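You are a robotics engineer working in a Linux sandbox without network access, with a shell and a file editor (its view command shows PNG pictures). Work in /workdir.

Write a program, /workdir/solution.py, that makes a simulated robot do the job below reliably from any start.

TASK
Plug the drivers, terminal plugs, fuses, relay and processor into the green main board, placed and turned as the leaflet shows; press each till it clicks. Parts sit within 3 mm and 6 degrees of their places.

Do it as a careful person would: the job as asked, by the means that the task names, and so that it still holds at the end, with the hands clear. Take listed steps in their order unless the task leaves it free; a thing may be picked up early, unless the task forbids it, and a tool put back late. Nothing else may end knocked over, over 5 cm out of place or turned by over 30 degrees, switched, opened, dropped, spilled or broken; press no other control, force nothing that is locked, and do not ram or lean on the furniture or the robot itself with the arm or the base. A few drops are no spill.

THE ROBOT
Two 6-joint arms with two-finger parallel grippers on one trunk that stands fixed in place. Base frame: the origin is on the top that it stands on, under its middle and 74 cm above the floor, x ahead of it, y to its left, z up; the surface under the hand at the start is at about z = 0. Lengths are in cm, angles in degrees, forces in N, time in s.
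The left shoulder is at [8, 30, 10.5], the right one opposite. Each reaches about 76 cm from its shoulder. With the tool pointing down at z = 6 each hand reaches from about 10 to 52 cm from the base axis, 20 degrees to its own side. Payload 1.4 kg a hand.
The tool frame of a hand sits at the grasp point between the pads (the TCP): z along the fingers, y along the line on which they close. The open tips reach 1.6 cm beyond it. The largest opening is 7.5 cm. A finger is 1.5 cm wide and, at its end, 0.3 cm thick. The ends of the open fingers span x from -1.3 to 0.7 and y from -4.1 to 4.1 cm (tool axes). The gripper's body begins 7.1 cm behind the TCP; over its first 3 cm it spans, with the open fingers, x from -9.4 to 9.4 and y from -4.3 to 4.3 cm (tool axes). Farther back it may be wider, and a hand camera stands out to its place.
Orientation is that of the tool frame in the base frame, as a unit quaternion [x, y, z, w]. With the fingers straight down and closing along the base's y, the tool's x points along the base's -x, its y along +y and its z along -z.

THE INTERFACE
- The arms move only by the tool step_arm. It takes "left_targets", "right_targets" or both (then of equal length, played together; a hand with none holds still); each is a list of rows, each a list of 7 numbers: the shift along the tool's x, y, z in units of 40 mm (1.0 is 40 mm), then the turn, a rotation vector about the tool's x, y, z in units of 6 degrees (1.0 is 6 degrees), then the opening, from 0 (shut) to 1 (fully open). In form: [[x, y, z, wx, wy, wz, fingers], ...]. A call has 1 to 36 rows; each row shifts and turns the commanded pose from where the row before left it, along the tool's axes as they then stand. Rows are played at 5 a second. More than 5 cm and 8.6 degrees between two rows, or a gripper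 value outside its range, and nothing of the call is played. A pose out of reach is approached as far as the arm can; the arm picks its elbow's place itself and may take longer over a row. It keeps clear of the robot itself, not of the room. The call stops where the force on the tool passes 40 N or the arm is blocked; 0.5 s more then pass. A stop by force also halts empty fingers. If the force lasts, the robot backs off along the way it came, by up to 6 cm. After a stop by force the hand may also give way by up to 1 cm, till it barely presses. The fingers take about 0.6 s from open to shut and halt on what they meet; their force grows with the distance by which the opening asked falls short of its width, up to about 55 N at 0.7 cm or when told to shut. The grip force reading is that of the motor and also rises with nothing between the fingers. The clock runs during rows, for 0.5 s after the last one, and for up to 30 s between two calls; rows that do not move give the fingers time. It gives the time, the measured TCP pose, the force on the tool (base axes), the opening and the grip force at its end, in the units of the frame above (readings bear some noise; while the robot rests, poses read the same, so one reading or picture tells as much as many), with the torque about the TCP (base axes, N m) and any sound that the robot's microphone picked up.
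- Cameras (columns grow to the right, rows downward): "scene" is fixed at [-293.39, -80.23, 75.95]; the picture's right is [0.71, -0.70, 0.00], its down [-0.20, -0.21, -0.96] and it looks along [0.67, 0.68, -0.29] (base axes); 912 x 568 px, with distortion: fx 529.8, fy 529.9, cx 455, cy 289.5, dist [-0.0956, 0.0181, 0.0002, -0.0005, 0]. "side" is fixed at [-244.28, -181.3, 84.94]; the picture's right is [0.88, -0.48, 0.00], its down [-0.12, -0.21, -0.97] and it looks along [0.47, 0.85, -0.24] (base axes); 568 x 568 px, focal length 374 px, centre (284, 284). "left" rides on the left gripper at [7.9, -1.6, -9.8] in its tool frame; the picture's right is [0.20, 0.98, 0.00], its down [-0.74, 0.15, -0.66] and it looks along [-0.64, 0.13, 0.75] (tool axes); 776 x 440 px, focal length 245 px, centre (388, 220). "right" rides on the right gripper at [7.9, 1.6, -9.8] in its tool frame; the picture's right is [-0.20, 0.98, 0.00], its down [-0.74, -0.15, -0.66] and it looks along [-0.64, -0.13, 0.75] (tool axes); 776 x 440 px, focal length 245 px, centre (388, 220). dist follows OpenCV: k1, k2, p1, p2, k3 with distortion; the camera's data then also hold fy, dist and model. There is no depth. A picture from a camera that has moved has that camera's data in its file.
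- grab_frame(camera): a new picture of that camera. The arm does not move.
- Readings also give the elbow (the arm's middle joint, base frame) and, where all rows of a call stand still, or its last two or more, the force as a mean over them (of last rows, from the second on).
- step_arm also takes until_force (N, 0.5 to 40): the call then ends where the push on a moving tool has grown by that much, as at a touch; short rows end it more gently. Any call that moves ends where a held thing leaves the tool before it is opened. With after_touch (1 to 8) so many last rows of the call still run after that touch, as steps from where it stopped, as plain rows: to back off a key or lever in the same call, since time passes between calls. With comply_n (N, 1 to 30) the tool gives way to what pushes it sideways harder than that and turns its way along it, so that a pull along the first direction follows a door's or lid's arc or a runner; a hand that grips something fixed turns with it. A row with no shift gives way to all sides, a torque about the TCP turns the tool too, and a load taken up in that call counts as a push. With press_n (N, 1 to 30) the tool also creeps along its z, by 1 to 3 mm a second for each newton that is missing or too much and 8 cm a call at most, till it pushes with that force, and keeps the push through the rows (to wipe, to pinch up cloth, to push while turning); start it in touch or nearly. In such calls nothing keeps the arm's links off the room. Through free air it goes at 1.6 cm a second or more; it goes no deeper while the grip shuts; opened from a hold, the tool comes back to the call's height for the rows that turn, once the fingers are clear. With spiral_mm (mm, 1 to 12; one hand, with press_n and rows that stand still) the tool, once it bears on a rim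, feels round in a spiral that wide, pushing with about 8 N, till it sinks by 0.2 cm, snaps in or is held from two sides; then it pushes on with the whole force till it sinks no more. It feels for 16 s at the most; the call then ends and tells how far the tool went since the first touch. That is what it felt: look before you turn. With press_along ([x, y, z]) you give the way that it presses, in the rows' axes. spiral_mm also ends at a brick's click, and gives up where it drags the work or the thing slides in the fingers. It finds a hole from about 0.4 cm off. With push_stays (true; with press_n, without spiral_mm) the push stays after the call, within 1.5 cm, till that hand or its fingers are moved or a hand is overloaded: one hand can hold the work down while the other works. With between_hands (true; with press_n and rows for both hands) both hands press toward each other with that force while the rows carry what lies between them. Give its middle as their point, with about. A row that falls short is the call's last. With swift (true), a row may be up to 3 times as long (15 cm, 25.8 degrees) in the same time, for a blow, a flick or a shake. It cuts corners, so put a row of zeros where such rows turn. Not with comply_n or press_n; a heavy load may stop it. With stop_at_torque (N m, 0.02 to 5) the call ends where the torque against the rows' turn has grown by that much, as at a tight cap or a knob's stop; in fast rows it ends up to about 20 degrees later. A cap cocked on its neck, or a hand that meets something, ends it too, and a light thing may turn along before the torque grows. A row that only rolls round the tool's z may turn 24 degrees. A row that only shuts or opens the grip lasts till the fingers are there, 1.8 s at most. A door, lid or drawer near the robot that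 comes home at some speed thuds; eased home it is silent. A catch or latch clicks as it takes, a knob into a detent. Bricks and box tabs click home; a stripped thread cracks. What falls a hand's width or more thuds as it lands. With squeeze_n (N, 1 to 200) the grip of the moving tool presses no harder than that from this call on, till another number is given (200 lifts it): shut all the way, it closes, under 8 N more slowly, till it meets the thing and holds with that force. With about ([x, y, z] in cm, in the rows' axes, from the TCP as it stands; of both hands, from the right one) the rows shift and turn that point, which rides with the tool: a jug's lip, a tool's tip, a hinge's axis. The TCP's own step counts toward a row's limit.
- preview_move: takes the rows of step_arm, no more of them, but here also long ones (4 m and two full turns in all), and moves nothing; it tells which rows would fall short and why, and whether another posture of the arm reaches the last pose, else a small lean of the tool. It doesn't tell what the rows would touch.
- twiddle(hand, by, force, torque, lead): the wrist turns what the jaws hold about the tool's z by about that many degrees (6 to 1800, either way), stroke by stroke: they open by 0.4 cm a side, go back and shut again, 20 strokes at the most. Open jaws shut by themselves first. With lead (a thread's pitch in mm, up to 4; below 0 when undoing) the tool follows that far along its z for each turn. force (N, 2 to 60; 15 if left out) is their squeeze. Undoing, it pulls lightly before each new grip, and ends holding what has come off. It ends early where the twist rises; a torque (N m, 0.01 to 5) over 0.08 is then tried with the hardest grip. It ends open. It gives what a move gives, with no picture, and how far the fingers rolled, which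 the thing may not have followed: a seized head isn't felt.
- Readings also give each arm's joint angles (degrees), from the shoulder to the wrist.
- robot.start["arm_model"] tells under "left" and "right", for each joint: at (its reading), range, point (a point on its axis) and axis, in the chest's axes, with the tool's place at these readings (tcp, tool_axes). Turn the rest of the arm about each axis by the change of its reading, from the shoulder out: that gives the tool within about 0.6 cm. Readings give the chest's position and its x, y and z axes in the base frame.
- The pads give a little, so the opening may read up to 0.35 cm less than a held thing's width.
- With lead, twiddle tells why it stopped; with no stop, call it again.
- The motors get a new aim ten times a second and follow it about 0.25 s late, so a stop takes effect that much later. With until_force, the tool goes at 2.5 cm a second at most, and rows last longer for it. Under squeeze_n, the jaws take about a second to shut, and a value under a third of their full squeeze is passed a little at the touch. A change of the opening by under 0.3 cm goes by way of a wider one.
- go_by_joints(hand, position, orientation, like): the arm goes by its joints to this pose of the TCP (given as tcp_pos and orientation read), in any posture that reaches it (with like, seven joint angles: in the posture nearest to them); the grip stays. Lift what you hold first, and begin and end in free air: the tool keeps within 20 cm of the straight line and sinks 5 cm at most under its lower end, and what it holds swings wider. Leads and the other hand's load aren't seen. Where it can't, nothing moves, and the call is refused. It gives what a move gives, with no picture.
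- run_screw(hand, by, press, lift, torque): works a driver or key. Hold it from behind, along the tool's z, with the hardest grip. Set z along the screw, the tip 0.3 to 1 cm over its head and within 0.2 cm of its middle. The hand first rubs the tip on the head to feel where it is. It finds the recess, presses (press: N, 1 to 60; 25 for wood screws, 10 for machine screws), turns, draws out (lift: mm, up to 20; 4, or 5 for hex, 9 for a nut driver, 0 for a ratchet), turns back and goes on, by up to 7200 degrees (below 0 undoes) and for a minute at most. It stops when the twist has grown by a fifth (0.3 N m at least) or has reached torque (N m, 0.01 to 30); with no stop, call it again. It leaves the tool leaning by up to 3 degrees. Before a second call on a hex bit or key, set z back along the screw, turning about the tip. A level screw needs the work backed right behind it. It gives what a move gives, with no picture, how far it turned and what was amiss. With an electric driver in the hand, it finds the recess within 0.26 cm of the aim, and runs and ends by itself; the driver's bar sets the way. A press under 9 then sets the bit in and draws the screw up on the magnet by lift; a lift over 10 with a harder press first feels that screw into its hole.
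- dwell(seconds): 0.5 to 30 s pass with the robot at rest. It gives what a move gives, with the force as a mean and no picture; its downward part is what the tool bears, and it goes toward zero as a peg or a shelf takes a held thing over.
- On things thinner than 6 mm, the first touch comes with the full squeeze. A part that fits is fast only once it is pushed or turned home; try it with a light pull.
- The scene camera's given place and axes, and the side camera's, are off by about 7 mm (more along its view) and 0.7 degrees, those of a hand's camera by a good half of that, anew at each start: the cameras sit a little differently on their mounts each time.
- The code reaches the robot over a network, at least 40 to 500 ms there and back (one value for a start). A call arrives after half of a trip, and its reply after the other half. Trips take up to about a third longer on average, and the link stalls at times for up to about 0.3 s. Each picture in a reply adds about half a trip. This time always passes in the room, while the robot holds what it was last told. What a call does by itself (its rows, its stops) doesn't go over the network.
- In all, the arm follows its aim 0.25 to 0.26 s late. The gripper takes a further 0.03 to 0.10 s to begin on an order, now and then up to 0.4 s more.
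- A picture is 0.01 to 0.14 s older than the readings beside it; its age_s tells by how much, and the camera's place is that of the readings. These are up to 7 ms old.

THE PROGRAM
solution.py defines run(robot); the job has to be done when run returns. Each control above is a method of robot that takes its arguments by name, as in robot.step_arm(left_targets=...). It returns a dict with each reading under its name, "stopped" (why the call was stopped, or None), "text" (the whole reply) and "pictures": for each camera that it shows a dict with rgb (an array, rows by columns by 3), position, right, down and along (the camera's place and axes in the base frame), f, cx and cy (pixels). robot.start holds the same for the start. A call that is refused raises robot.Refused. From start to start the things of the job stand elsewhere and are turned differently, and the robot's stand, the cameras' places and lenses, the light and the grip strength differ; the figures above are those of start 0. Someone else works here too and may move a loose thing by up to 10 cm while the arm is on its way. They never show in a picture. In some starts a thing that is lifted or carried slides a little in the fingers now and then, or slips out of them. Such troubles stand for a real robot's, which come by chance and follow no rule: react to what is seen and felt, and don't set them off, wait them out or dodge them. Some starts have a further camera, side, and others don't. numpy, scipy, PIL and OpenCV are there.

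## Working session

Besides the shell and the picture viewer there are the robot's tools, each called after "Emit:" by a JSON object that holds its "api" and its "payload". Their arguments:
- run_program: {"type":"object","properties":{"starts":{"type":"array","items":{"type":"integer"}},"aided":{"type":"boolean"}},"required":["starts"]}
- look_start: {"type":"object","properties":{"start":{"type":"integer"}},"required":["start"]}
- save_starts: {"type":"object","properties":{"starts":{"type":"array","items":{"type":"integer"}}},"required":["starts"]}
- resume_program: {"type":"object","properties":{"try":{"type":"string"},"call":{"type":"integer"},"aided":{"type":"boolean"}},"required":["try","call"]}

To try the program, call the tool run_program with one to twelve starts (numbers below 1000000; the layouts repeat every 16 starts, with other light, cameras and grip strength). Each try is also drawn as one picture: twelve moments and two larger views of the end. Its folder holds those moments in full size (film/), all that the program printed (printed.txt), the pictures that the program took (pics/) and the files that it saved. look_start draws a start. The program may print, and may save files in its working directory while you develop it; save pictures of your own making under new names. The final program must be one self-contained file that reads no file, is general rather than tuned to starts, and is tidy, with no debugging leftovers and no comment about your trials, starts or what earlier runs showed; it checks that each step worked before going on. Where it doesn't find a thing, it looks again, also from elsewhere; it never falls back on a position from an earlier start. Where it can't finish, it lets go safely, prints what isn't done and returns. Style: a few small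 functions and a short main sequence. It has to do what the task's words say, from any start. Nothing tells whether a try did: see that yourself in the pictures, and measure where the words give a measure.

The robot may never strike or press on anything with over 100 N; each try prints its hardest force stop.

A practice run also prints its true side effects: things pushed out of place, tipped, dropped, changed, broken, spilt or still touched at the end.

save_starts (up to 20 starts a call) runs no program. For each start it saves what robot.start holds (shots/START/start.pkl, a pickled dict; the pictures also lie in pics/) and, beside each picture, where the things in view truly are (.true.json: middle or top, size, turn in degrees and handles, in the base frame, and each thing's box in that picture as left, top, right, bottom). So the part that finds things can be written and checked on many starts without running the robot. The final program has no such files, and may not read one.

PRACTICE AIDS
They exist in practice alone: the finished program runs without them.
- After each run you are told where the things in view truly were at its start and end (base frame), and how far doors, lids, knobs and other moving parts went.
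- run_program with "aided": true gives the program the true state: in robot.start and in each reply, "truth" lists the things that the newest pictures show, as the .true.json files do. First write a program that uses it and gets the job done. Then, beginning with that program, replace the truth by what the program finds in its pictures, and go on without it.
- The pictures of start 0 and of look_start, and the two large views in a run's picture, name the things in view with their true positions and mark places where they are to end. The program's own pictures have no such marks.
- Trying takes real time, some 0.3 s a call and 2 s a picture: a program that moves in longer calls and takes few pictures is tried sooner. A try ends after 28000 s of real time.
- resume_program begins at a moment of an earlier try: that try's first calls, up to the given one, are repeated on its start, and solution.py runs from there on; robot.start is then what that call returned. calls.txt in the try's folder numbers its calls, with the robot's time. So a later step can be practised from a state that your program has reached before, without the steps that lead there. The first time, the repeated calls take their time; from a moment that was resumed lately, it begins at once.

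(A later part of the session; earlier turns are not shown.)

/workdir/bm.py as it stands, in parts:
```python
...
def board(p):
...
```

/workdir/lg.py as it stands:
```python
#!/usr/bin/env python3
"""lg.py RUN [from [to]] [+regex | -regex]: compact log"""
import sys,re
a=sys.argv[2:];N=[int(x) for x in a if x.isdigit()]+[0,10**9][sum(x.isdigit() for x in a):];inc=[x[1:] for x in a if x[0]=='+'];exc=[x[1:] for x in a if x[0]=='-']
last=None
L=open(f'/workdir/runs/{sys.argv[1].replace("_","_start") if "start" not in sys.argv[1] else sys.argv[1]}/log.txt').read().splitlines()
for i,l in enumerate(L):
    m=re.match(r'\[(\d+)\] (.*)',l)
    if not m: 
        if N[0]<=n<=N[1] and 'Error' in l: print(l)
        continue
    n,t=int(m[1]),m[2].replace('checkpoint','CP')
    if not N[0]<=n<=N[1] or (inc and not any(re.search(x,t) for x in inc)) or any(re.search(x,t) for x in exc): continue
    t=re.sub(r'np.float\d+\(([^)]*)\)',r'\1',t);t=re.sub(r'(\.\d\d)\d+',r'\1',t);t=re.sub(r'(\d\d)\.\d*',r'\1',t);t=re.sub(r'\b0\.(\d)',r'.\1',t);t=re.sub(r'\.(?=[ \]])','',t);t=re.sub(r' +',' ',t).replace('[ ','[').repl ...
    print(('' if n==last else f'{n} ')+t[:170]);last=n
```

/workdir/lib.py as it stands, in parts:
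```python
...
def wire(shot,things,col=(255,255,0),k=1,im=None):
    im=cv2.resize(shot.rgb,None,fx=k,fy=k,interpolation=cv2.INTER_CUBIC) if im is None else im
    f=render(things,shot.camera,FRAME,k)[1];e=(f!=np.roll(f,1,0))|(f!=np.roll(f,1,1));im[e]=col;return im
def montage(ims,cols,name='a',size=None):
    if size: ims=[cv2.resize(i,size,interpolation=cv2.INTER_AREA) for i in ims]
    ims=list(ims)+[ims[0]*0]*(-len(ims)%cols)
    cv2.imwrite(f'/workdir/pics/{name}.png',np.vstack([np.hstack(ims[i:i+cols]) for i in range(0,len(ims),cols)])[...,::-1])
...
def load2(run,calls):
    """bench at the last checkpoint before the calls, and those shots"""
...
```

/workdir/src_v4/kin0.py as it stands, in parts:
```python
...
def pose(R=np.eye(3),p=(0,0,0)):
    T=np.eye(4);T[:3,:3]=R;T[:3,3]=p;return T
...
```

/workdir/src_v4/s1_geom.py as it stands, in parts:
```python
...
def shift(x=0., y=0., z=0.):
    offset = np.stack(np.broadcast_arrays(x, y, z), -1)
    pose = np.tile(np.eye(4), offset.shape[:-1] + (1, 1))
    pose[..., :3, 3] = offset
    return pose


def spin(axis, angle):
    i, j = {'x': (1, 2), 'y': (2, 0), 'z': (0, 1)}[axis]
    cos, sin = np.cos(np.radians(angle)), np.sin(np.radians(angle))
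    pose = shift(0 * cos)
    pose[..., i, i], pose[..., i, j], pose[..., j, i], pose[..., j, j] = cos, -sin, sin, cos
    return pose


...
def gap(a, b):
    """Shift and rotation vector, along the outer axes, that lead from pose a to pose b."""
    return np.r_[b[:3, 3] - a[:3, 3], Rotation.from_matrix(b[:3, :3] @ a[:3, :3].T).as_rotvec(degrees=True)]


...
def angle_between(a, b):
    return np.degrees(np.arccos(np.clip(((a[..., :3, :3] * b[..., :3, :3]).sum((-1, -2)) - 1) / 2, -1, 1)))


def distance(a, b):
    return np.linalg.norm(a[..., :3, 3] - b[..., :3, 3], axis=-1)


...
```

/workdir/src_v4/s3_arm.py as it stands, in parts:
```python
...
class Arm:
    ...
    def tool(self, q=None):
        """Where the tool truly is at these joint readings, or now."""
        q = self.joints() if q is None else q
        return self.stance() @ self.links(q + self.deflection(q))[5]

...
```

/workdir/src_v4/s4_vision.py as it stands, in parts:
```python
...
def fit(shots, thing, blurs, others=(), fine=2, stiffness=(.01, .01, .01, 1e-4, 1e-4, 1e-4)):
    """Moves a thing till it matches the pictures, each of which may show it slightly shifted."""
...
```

```bash
cd /workdir && ./lg.py 037_20 467 600 '-^stock|^upset|upset' | cut -c1-200
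```

```text
467 check [(.85, 1.14)] [] [.02 .06 .08 -.08 2.06 .47] d [-.04 0 -.08] tilt 0/0 dyaw 0
CP 467 t=1101 ('yellow fuse', -10, -4.8)
grip 71 .8 [3 -96 0 0 .3 0 1.1] tilt 6.0 [20 23 101 49 96 28]
471 grip 71 .8 [1 -96 0 0 .3 0 1.1] tilt 6.0 [20 23 101 49 96 28]
473 last look [-.05 .04 0 -.19 -.7 .85] yellow fuse at [37 -17 .39] r 34 up [0 -1 .01] yaw -101 sh .80 cv 1.13 | d [-.09 .12 -.01] tilt 89/90 dyaw 2
475 at grip [-.02 -.06 .03 .05 .06 -.14]
478 hold [.05 -.09 -.04] moved .09 share .11 width 2.8 tilt 89/91 dyaw -0
hold slid [-.43 .01 .33] .65 .02
CP 478 t=1126 ('yellow fuse', -10, -4.8)
seat [300 300] True [-79 42 156 79 38 170]
rest 83 up [0 -1 0] [43 -22] [14 34 84 55 90 -34]
480 hold [-.08 .02 -.06] moved .1 share -.37 width 2.8 tilt 90/90 dyaw -1
hold slid [.22 -.13 .19] .29 .04
484 laid yellow fuse at [44 -21 .38] r 40 up [0 -1 0] yaw -45 sh .00 cv .00 | d [.23 .42 -.02] tilt 90/90 dyaw -0
CP 484 t=1137 ('yellow fuse', -10, -4.8)
grip 63 10 [4 -48 0 0 0 0 1.1] tilt 48 [27 20 114 26 138 62]
488 grip 63 10 [4 -48 0 0 0 0 1.1] tilt 48 [27 18 116 24 137 59]
490 last look [-.07 .22 .18 -.25 .23 .06] yellow fuse at [44 -21 .55] r 39 up [0 -1 -.01] yaw -44 sh .90 cv .45 | d [-.14 .25 .15] tilt 90/90 dyaw 1
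492 at grip [-.07 .04 .03 .28 -.02 .04]
495 hold [.04 -.08 -.03] moved .08 share .81 width 2.78 tilt 91/91 dyaw 0
CP 495 t=1159 ('yellow fuse', -10, -4.8)
seat [300 300] False [-169 56 169 43 79 -93]
rest 60 up [-1 0 0] [28 -46] [-70 -9 155 14 54 114]
497 hold [.04 .04 .02] moved .06 share .72 width 2.78 tilt 90/90 dyaw 16
503 laid yellow fuse at [28 -47 1.43] r 28 up [-1 0 0] yaw -27 sh .00 cv .00 | d [-.31 .04 -.07] tilt 90/90 dyaw 63
CP 503 t=1176 ('yellow fuse', -10, -4.8)
grip 28 4.5 [0 -51 0 0 .3 0 1.1] tilt 39 [-56 44 84 84 73 25]
507 grip 28 4.91 [0 -51 0 0 .15 0 1.1] tilt 39 [-56 45 82 85 73 25]
509 last look [-.2 .14 .04 -.06 -.17 .55] yellow fuse at [28 -47 1.46] r 28 up [-1 0 0] yaw -18 sh .78 cv .21 | d [-.14 .04 -.04] tilt 90/90 dyaw 72
511 at grip [-.05 -.08 -.04 .17 .04 .03]
514 hold [-.01 -.08 -.02] moved .09 share .52 width .81 tilt 82/83 dyaw -1
CP 514 t=1198 ('yellow fuse', -10, -4.8)
seat [21 348] True [56 -25 148 67 142 103]
516 hold [.02 -.03 -.01] moved .04 share .87 width .81 tilt 1/1 dyaw -0
519 SETBACK the main board has moved 
CP 519 t=1209 ('yellow fuse', -10, -4.8)
seat [34 348] True [56 -25 148 67 142 104]
521 hold [.18 -.03 .11] moved .21 share .83 width .81 tilt 1/0 dyaw -0
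hold slid [.26 -.01 -0] .88 -.0
523 SETBACK the main board has moved 
CP 523 t=1219 ('yellow fuse', -10, -4.8)
seat [43 348] True [56 -25 148 68 143 103]
rest 82 up [-1 0 0] [4.41 12] [69 28 107 34 53 99]
525 hold [-.01 0 -.02] moved .02 share .71 width .81 tilt 90/90 dyaw -51
529 laid yellow fuse at [5.65 12 1.43] r 42 up [-1 0 0] yaw 33 sh .00 cv .00 | d [-.32 .08 -.06] tilt 90/90 dyaw 45
CP 529 t=1231 ('yellow fuse', -10, -4.8)
grip 47 3.48 [0 -48 0 0 .15 0 1.1] tilt 42 [69 29 109 32 50 99]
533 grip 47 3.48 [0 -48 0 0 .15 0 1.1] tilt 42 [69 29 108 33 50 98]
535 last look [-.22 .08 .02 .06 -.24 .09] yellow fuse at [5.52 12 1.45] r 42 up [-1 0 0] yaw 14 sh .89 cv .36 | d [-.45 .09 -.03] tilt 90/90 dyaw 47
537 at grip [-.13 -.01 -.04 -.25 -.04 .13]
540 hold [-.01 -.12 -.02] moved .12 share .74 width .81 tilt 90/90 dyaw -25
CP 540 t=1251 ('yellow fuse', -10, -4.8)
seat [40 347] True [53 -27 149 65 140 98]
rest 84 up [-1 0 0] [4.41 12] [69 29 108 32 50 99]
542 hold [0 0 -.01] moved .0 share .75 width .8 tilt 90/90 dyaw 69
546 laid yellow fuse at [5.65 12 1.43] r 42 up [-1 0 0] yaw 33 sh .00 cv .00 | d [-.32 .08 -.06] tilt 90/90 dyaw 45
CP 546 t=1260 ('yellow fuse', -10, -4.8)
grip 51 3.48 [0 -48 0 0 .15 0 1.1] tilt 42 [69 29 109 32 50 99]
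550 grip 48 4.15 [0 -45 0 0 -.3 0 1.1] tilt 45 [67 29 108 33 47 95]
552 last look [-.06 .09 0 -.03 -.16 -.43] yellow fuse at [5.7 12 2.01] r 42 up [-1 .02 -0] yaw 73 sh .89 cv .39 | d [-.27 .18 .53] tilt 91/90 dyaw -61
554 at grip [.01 .08 -.1 -.11 .01 .05]
557 hold [-.08 -.06 -.07] moved .12 share .74 width .77 tilt 90/90 dyaw 53
CP 557 t=1279 ('yellow fuse', -10, -4.8)
seat [37 345] True [50 -29 147 65 138 93]
560 hold [.03 .01 0] moved .03 share .67 width .77 tilt 0/1 dyaw 0
562 SETBACK the main board has moved 
CP 562 t=1290 ('yellow fuse', -10, -4.8)
seat [47 344] True [50 -29 147 65 138 94]
564 hold [0 0 -.01] moved .01 share .84 width .77 tilt 45/45 dyaw -0
570 laid yellow fuse at [46 -22 1.76] r 41 up [-.71 0 .71] yaw 120 sh .00 cv .00 | d [.09 .01 -.05] tilt 45/45 dyaw -0
CP 570 t=1309 ('yellow fuse', -10, -4.8)
grip 3.63 1.1 [2 24 0 0 .15 0 1.1] tilt 20 [14 29 87 56 113 70]
574 grip 90 .1 [2 78 0 0 .75 0 1.1] tilt 12 [14 30 88 56 104 70]
576 last look [-.08 -.06 0 .12 -.31 .07] yellow fuse at [44 -20 1.43] r 40 up [-1 -.01 -0] yaw 21 sh .77 cv .39 | d [-.13 .01 -.08] tilt 90/90 dyaw -64
578 at grip [-.09 -.03 -.03 -.04 .15 -.02]
581 hold [.01 -.11 -.01] moved .11 share .81 width .81 tilt 90/90 dyaw -14
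CP 581 t=1331 ('yellow fuse', -10, -4.8)
seat [300 300] True [82 40 146 63 145 -20]
rest 98 up [-1 0 0] [42 -19] [18 24 98 51 103 60]
583 hold [0 0 -.01] moved .01 share .78 width .81 tilt 90/90 dyaw -52
587 laid yellow fuse at [41 -18 1.43] r 37 up [-1 0 0] yaw -162 sh .00 cv .00 | d [.02 -.04 -.06] tilt 90/90 dyaw -28
CP 587 t=1341 ('yellow fuse', -10, -4.8)
grip 69 5.1 [0 -48 0 0 .15 0 1.1] tilt 42 [43 24 116 36 135 -95]
591 grip 69 5.4 [0 -48 0 0 0 0 1.1] tilt 42 [44 24 116 37 135 -95]
593 last look [-.05 .16 .04 -.13 .06 .52] yellow fuse at [41 -18 1.46] r 37 up [-1 0 -0] yaw -114 sh .82 cv .40 | d [-.04 .2 -.03] tilt 90/90 dyaw 7
595 at grip [-.1 -.02 .04 .16 .04 -.1]
598 hold [.06 -.09 .04] moved .11 share .83 width .82 tilt 90/90 dyaw -20
CP 598 t=1364 ('yellow fuse', -10, -4.8)
seat [50 347] True [54 -26 147 67 140 99]
rest 101 up [-1 0 0] [4.41 12] [68 29 108 33 51 98]
600 hold [.06 -.02 .05] moved .08 share .74 width .82 tilt 90/89 dyaw 64
```

```bash
cd /workdir && cat src/s6_scene.py
```

```text
# ---------------------------------------------------------------- keeping track of the table

def calibrate(arm, sights):
    """Sets the arm's errors so that all sights (a shot, the board's pose before its camera) put the board in
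    one level place. Gives that place and the misfit of each sight."""
    q, seen = np.array([shot.joints for shot, _ in sights]), np.array([pose for _, pose in sights])
    middles = [shift(*BOARD_POINTS[sample(shot.open, project(carry(pose, BOARD_POINTS))) > 0].mean(0)) for shot, pose in sights]
    first = levelled(sights[-1][0].camera @ seen[-1])

    def misfits(values):
        arm.errors = USUAL_ERRORS + values[3:] * ERROR_SPREAD
        board = first @ shift(*values[:2]) @ spin('z', values[2])
        gaps = [gap(board @ middle, pose @ middle) for pose, middle in zip(arm.tool(q) @ arm.mount() @ seen, middles)]
        return board, np.array(gaps) / np.repeat([.06, .18], 3)

    best = least_squares(lambda values: np.r_[misfits(values)[1].ravel(), values], np.zeros(27), loss='soft_l1', f_scale=2)
    board, gaps = misfits(best.x)
    return board, np.abs(gaps).max(1)


def first_glimpse(arm):
    """Where this hand's picture at the start suggests the board to be, and how strongly."""
    return locate([Shot(arm, arm.robot.start['pictures'][arm.name])], BOARD_MARKS)


def find_board(shot, board, others=()):
    """The board as this picture shows it, where it was or anywhere else; None if it does not."""
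    for anywhere in (False, True):
        pose = locate([shot], BOARD_MARKS)[0] if anywhere else board.pose
        found = fit([shot], replace(board, pose=pose), (6, 5, 4, 3, 2, 2, 1.5, 1, 1, .6, .6), others, fine=1)
        if found.share > .35:
            return found
    return None


def find_trays(shots):
    trays, pose = [], None
    for _ in range(2):
        pose, score = locate(shots, TRAY_MARKS, shun=pose)
        if score > .2:
            views = sharpest(shots, carry(pose, [point for _, point, _ in TRAY_MARKS]), 3)
            trays.append(max((fit(views, Thing(kind, pose @ spin('z', turn)), (4, 3, 2, 1, 1), fine=1, stiffness=(0, 0, 1e9, 1e9, 1e9, 0))
                              for kind in ('tray A', 'tray B') for turn in (0, 180)), key=lambda tray: tray.cover))
    return trays


class Bench:
    """The working arm, and what is known of the things before it."""

    def __init__(self, arm, idle):
        self.arm, self.white, self.board = arm, None, Thing('main board', first_glimpse(arm)[0])
        self.body = [Thing('trunk', np.eye(4)), Thing('idle arm', levelled(idle.links(idle.joints())[0]))]
        self.leaflets, self.trays, self.loose, self.empty, self.lost_at = [], [], [], list(SOCKETS), None
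        self.troubles = {}

    def things(self, without=None):
        return [thing for thing in (*self.body, self.board, *self.trays, *self.loose) if thing and thing is not without]

    def parts(self, kind):
        return [part for part in self.loose if part.kind == kind]

    def relief(self, without=None):
        return Relief(self.leaflets + self.things(without))

    def seats(self, socket):
        """The poses that a part may have in this socket; drivers and fuses fit either way round."""
        kind, x, y = socket
        return self.board.pose @ shift(x, y, SEAT) @ spin('z', np.array([0, 180] if kind.endswith(('driver', 'fuse')) else [0]))

    def outlook(self, part, socket):
        """What is left to do with a part, if it is for this socket or else for the next one of its kind."""
        socket = next(other for other in (socket, *self.empty) if other[0] == part.kind)
        return Outlook(self.arm, self.relief(part), part.kind, self.seats(socket))

    def snap(self):
        return Shot(self.arm, self.arm.robot.grab_frame(camera=self.arm.name)['pictures'][self.arm.name], self.white)

    def look_around(self, earlier, count):
        """Adds pictures of the whole table; till the leaflet is found the arm keeps near its foot."""
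        shots, relief = list(earlier), self.relief()
        for _ in range(count):
            travel(self.arm, relief, overview(self.arm, relief, shots, 58 if self.leaflets else 42), 1)
            shots.append(self.snap())
        return shots

    def look_at(self, points, away, earlier=()):
        relief, radius = self.relief(), np.linalg.norm((points.mean(0) - self.arm.foot)[:2]) + 5
        travel(self.arm, relief, vantage(self.arm, relief, points, away, earlier, max(radius, 52) if self.white else 45), .5)
        return self.snap()

    def sight_board(self, earlier=()):
        """Looks for the board till a picture shows it well; gives that picture."""
        shots = list(earlier)
        for attempt in range(9):
            shots = self.look_around(shots, 1) if attempt % 3 == 2 else [*shots, self.look_at(carry(self.board.pose, BOARD_POINTS), 22, shots)]
            board = find_board(shots[-1], self.board)
            self.board.pose = board.pose if board else locate(shots[-1:], BOARD_MARKS)[0]
            if board:
                return shots[-1]
        raise Setback('the main board is not in sight')

    def calibrate(self):
        """Looks at the board in many postures till the sights agree; gives their pictures."""
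        sights = []
        for _ in range(30):
            shot = self.sight_board([shot for shot, _ in sights])
            sights.append((shot, inverse(shot.camera) @ self.board.pose))
            self.board.pose, misfits = calibrate(self.arm, sights)
            log('calibrate', misfits, shot.joints.round())
            while misfits.max() > 6 and len(sights) > 1:
                sights = [sight for sight, misfit in zip(sights[1:], misfits[1:]) if misfit < misfits.max()] or sights[-1:]
                self.board.pose, misfits = calibrate(self.arm, sights)
            if len(sights) == 10:
                return [shot for shot, _ in sights]
        raise Setback('the sights of the main board do not agree')

    def survey(self):
        """Calibrates the arm on the main board, then finds everything else."""
        shots = self.calibrate()
        self.white = table_grey(shots)
        for shot in shots:
            shot.white = self.white
            shot.place()
        shots = self.look_around(shots, 2)
        self.find_leaflet(shots)
        self.resurvey(shots, 5)

    def find_leaflet(self, shots):
        pose, score = locate(shots, LEAFLET_MARKS, 2)
        log('leaflet', score, gap(np.eye(4), pose))
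        if score > .18:
            self.leaflets = [Thing('leaflet', pose)]

    def resurvey(self, earlier=(), count=10):
        shots = self.look_around(earlier, count)
        self.find_leaflet(shots)
        self.trays = find_trays(shots)
        self.take_stock(shots, self.arm.foot, 82)

    def follow_trays(self, shot, part):
        """Whether the part lies on a tray; if so, the tray is put exactly where the picture shows it."""
        under = [tray for tray in self.trays if (np.abs(carry(inverse(tray.pose), [part.middle])[0, :2]) < tray.size[:2] / 2).all()]
        for tray in under:
            tray.pose = fit([shot], Thing(tray.kind, tray.pose), (6, 4, 3, 2), self.loose, fine=1, stiffness=(5, 5, 1e9, 1e9, 1e9, .5)).pose
        return bool(under)

    def upset(self, shot, point, radius):
        """Whether the colour of the main board or a tray shows near a point where the table should be bare."""
        bare = 1 - grow(np.uint8(render(self.leaflets + self.things(), shot.camera)[1] >= 0), 8)
        odd = np.uint8(np.maximum(shot.likeness('pcb'), shot.likeness('teal')) > .8) * bare * shot.open
        near = CHART[np.linalg.norm(CHART - point, axis=-1) < radius + 3]
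        log('upset', sample(1 - grow(1 - odd, 5), shot.pixels(near)).sum())
        return sample(1 - grow(1 - odd, 5), shot.pixels(near)).sum() > 40

    def inspect(self, point, radius, count=2):
        """Looks closely at what lies round a point."""
        shots = []
        for _ in range(count):
            shots.append(self.look_at(around(point, radius / 2), radius + 7, shots))
        if any(self.upset(shot, point, radius) for shot in shots):
            self.resurvey([self.sight_board()])
        self.take_stock(shots, point, radius)

    def take_stock(self, shots, centre, radius):
        """Finds afresh the loose parts that these pictures show within a circle."""
        def inside(points):
            return (np.linalg.norm((points - centre)[..., :2], axis=-1) < radius) & (
                sum(sample(1 - grow(1 - shot.open, 10), shot.pixels(points)) for shot in shots) > 0)

        self.loose = [part for part in self.loose if not inside(part.middle[None])[0]]
        tall = Relief(self.body + self.leaflets)
        for kind, wanted in Counter(kind for kind, _, _ in self.empty).items():
            untried, chart, found = inside(CHART + [0, 0, 1.4]) & (tall.room(CHART, tall.fine) > -1.2) & (CHART[..., 0] > -8), None, 0
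            for _ in range(wanted + 4):
                chart = hints(shots, self.things(), kind) if chart is None else chart
                if found == wanted or (chart * untried).max() < .04:
                    break
                point = CHART.reshape(-1, 3)[(chart * untried).argmax()] + [0, 0, 1.4]
                part = recognise(sharpest(shots, around(point, 1.5), 3), self.things(), kind, point)
                log('stock', kind, (chart * untried).max(), point, self.is_new(part), describe(self, part))
                if self.is_new(part):
                    self.loose.append(part)
                    chart, found = None, found + 1
                else:
                    untried &= np.linalg.norm((CHART - point)[..., :2], axis=-1) > 2.5
            surplus = [part for part in self.loose if part.kind == kind][:-wanted]
            self.loose = [part for part in self.loose if part not in surplus]

    def is_new(self, part):
        """Whether a match is good, could lie there, and is neither print on the leaflet nor a part already known."""
        share, cover = dict(processor=(.5, 0), relay=(.55, .08)).get(part.kind, (.3, .08))
        known = [other.middle for other in self.loose] + [Thing(socket[0], self.seats(socket)[0]).middle for socket in SOCKETS if socket not in self.empty]
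        sheet = Relief(self.leaflets)
        return (part.share > share and part.cover > cover and -2 < part.corners[..., 2].min() < 5.5
                and sheet.room(part.middle[None] * [1, 1, 0], sheet.fine)[0] > -.4
                and all(np.linalg.norm(part.middle - middle) > 1 for middle in known))
```

```bash
cd /workdir && export OMP_NUM_THREADS=1 && cat > /tmp/a.py <<'E'
from lib import *
ims=[]
for c in (516,521,560,827):
    b,(s,)=load2('037_20',[c]);arm=b.arm
    part=replace(arm.held,pose=arm.tool(s.joints)@arm.held.pose)
    f=fit([s],b.board,(6,5,4,3,2,2,1.5,1,1,.6,.6),[part],fine=1)
    print(c,s.call,f.share,f.cover,gap(b.board.pose,f.pose),s.camera[:3,3])
    ims+=[s.rgb,wire(s,[f,part])]
montage(ims,2)
E
python3 - < /tmp/a.py
```

```text
516 516 0.29389143 0.1800764315999561 [-0.16 -0.12  0.12 -0.07  0.01 -0.21] [ 12.71 -16.5    7.89]
521 521 0.3091995 0.16881066776054457 [-0.2  -0.14  0.04 -0.16  0.4  -0.28] [ 12.66 -16.36   7.86]
560 560 0.32120937 0.23353382368230424 [-0.21 -0.13  0.05 -0.03  0.3  -0.39] [ 12.57 -16.47   9.3 ]
827 827 0.32439756 0.17348716318165325 [-0.15 -0.19  0.09  0.36 -0.15 -0.28] [ 12.77 -16.53   8.52]
```

View /workdir/pics/a.png

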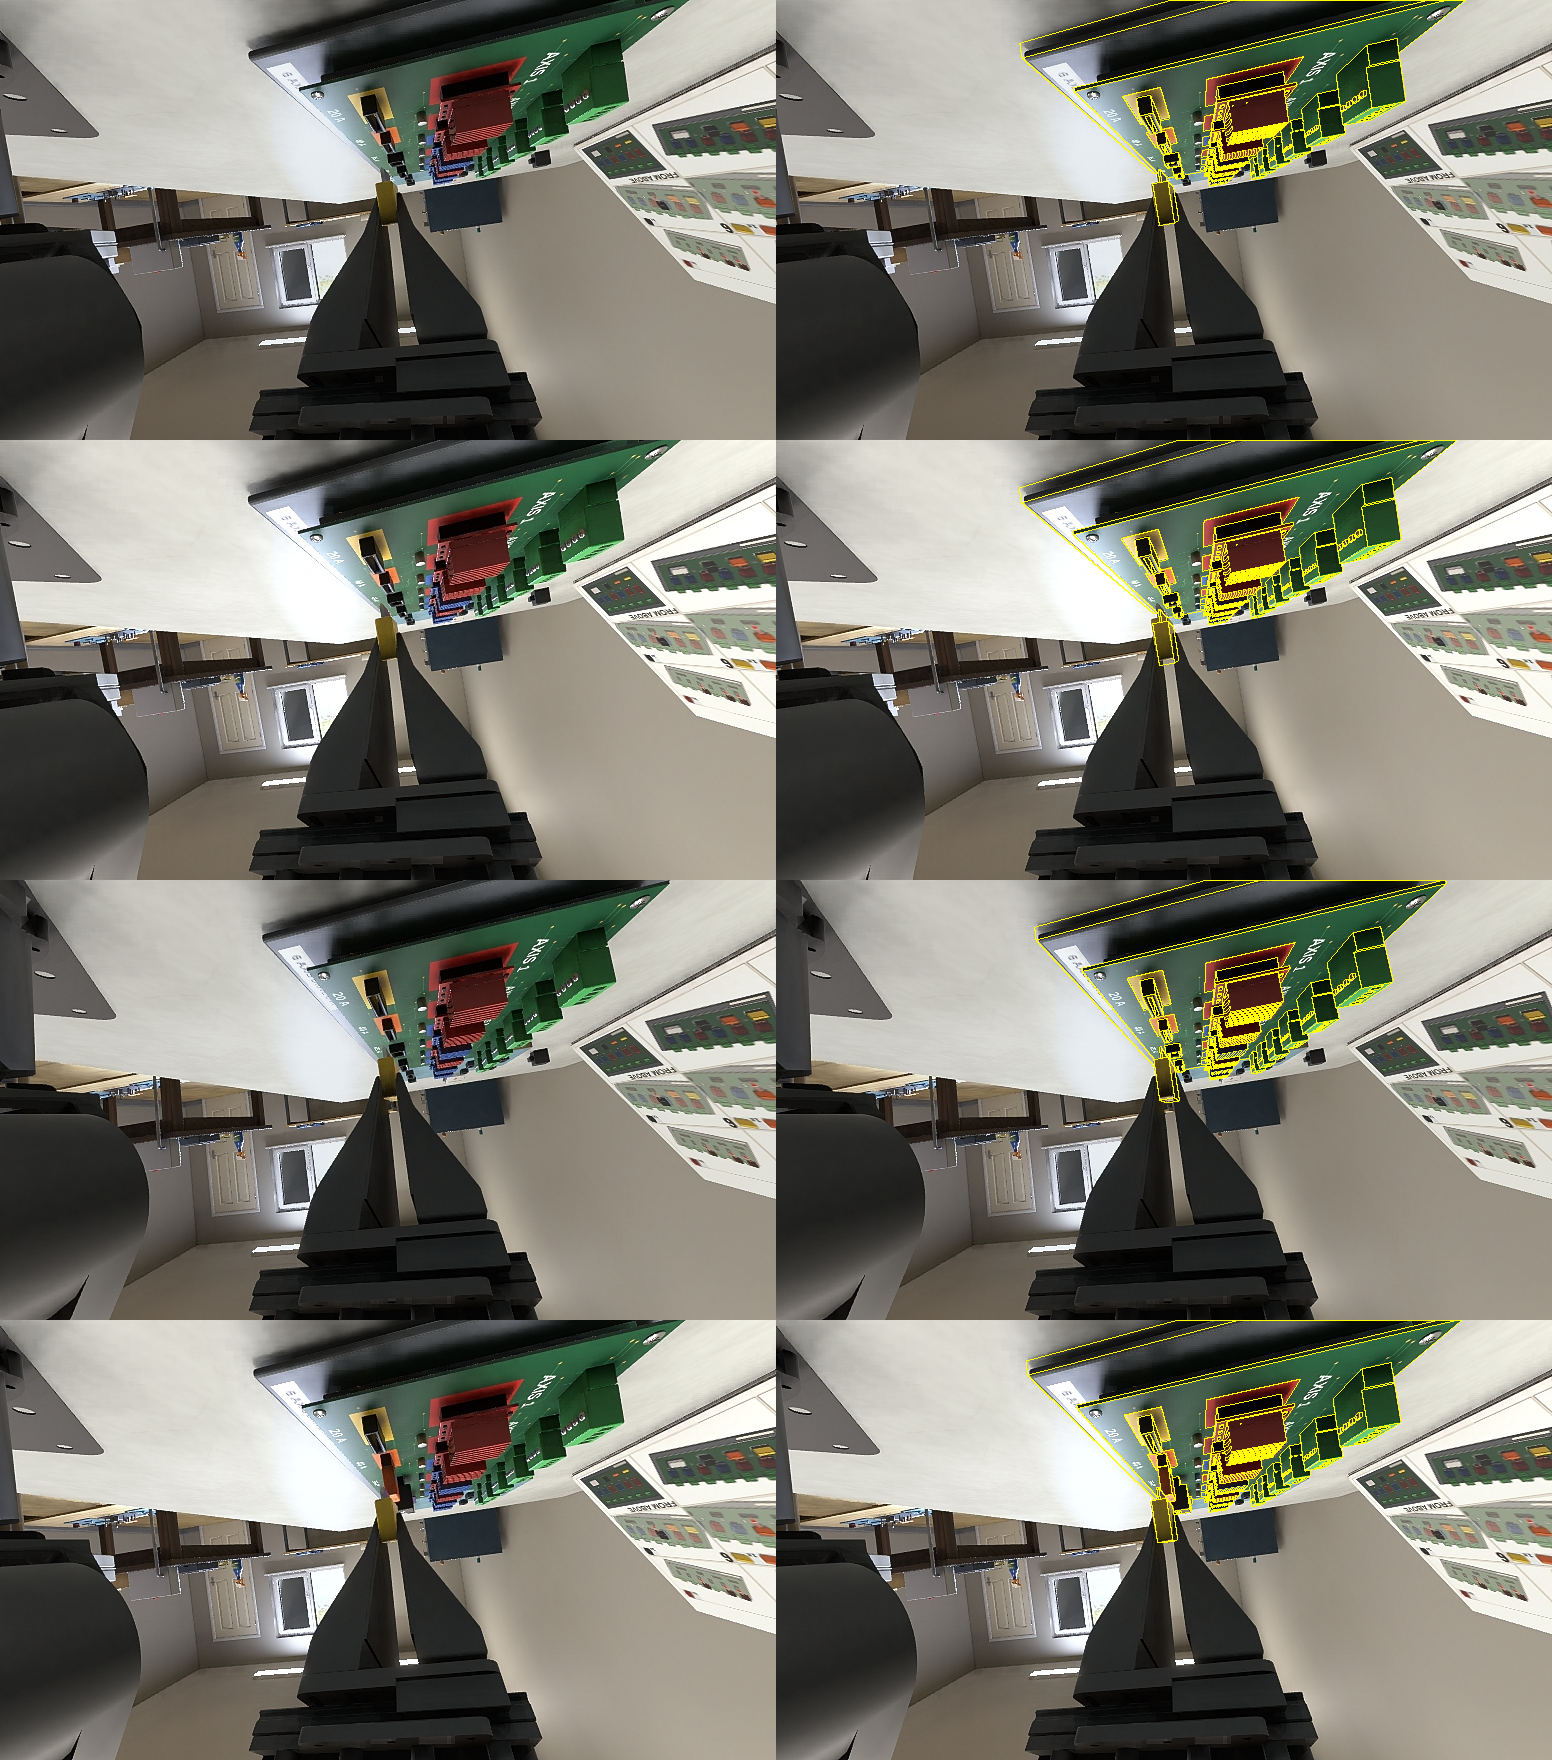

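```bash
cd /workdir && export OMP_NUM_THREADS=1 && cat > /tmp/a.py <<'E'
from lib import *
rng=np.random.default_rng(0);ims=[]
for f in sorted(glob.glob('runs/03[67]_start*/printed.txt')):
    run=f.split('/')[1].replace('start','');L=open(f).read().split('\n')
    for i,l in enumerate(L):
        if 'SETBACK the main board has moved' in l:
            c=next(int(m.split()[0]) for m in L[i-1::-1] if ' hold ' in m and m.split()[0].isdigit())
            b,(s,)=load2(run,[c]);arm=b.arm
            if not arm.held: continue
            part=replace(arm.held,pose=arm.tool(s.joints)@arm.held.pose)
            g=lambda p:fit([s],replace(b.board,pose=p),(6,5,4,3,2,2,1.5,1,1,.6,.6),[part],fine=1)
            F=g(b.board.pose);W=[]
            for d in ((4.4,0,0),(-4.4,0,0),(2,3,0),(-3,-2,5),(0,5,0)):
                p=b.board.pose@shift(*d[:2])@spin('z',d[2]);w=g(p);W.append((round(float(w.share),2),round(float(distance(w.pose,p)),1),round(float(angle_between(w.pose,p)),1)))
            print(run,c,round(float(F.share),2),round(float(F.cover),2),gap(b.board.pose,F.pose),'camz',s.camera[2,3].round(1),W)
            if '20' not in run: ims.append(s.rgb)
montage(ims,3,size=(517,293))
E
python3 - < /tmp/a.py
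```

```text
Traceback (most recent call last):
  File "<stdin>", line 17, in <module>
  File "/workdir/lib.py", line 29, in montage
    ims=list(ims)+[ims[0]*0]*(-len(ims)%cols)
                   ~~~^^^
IndexError: list index out of range
```

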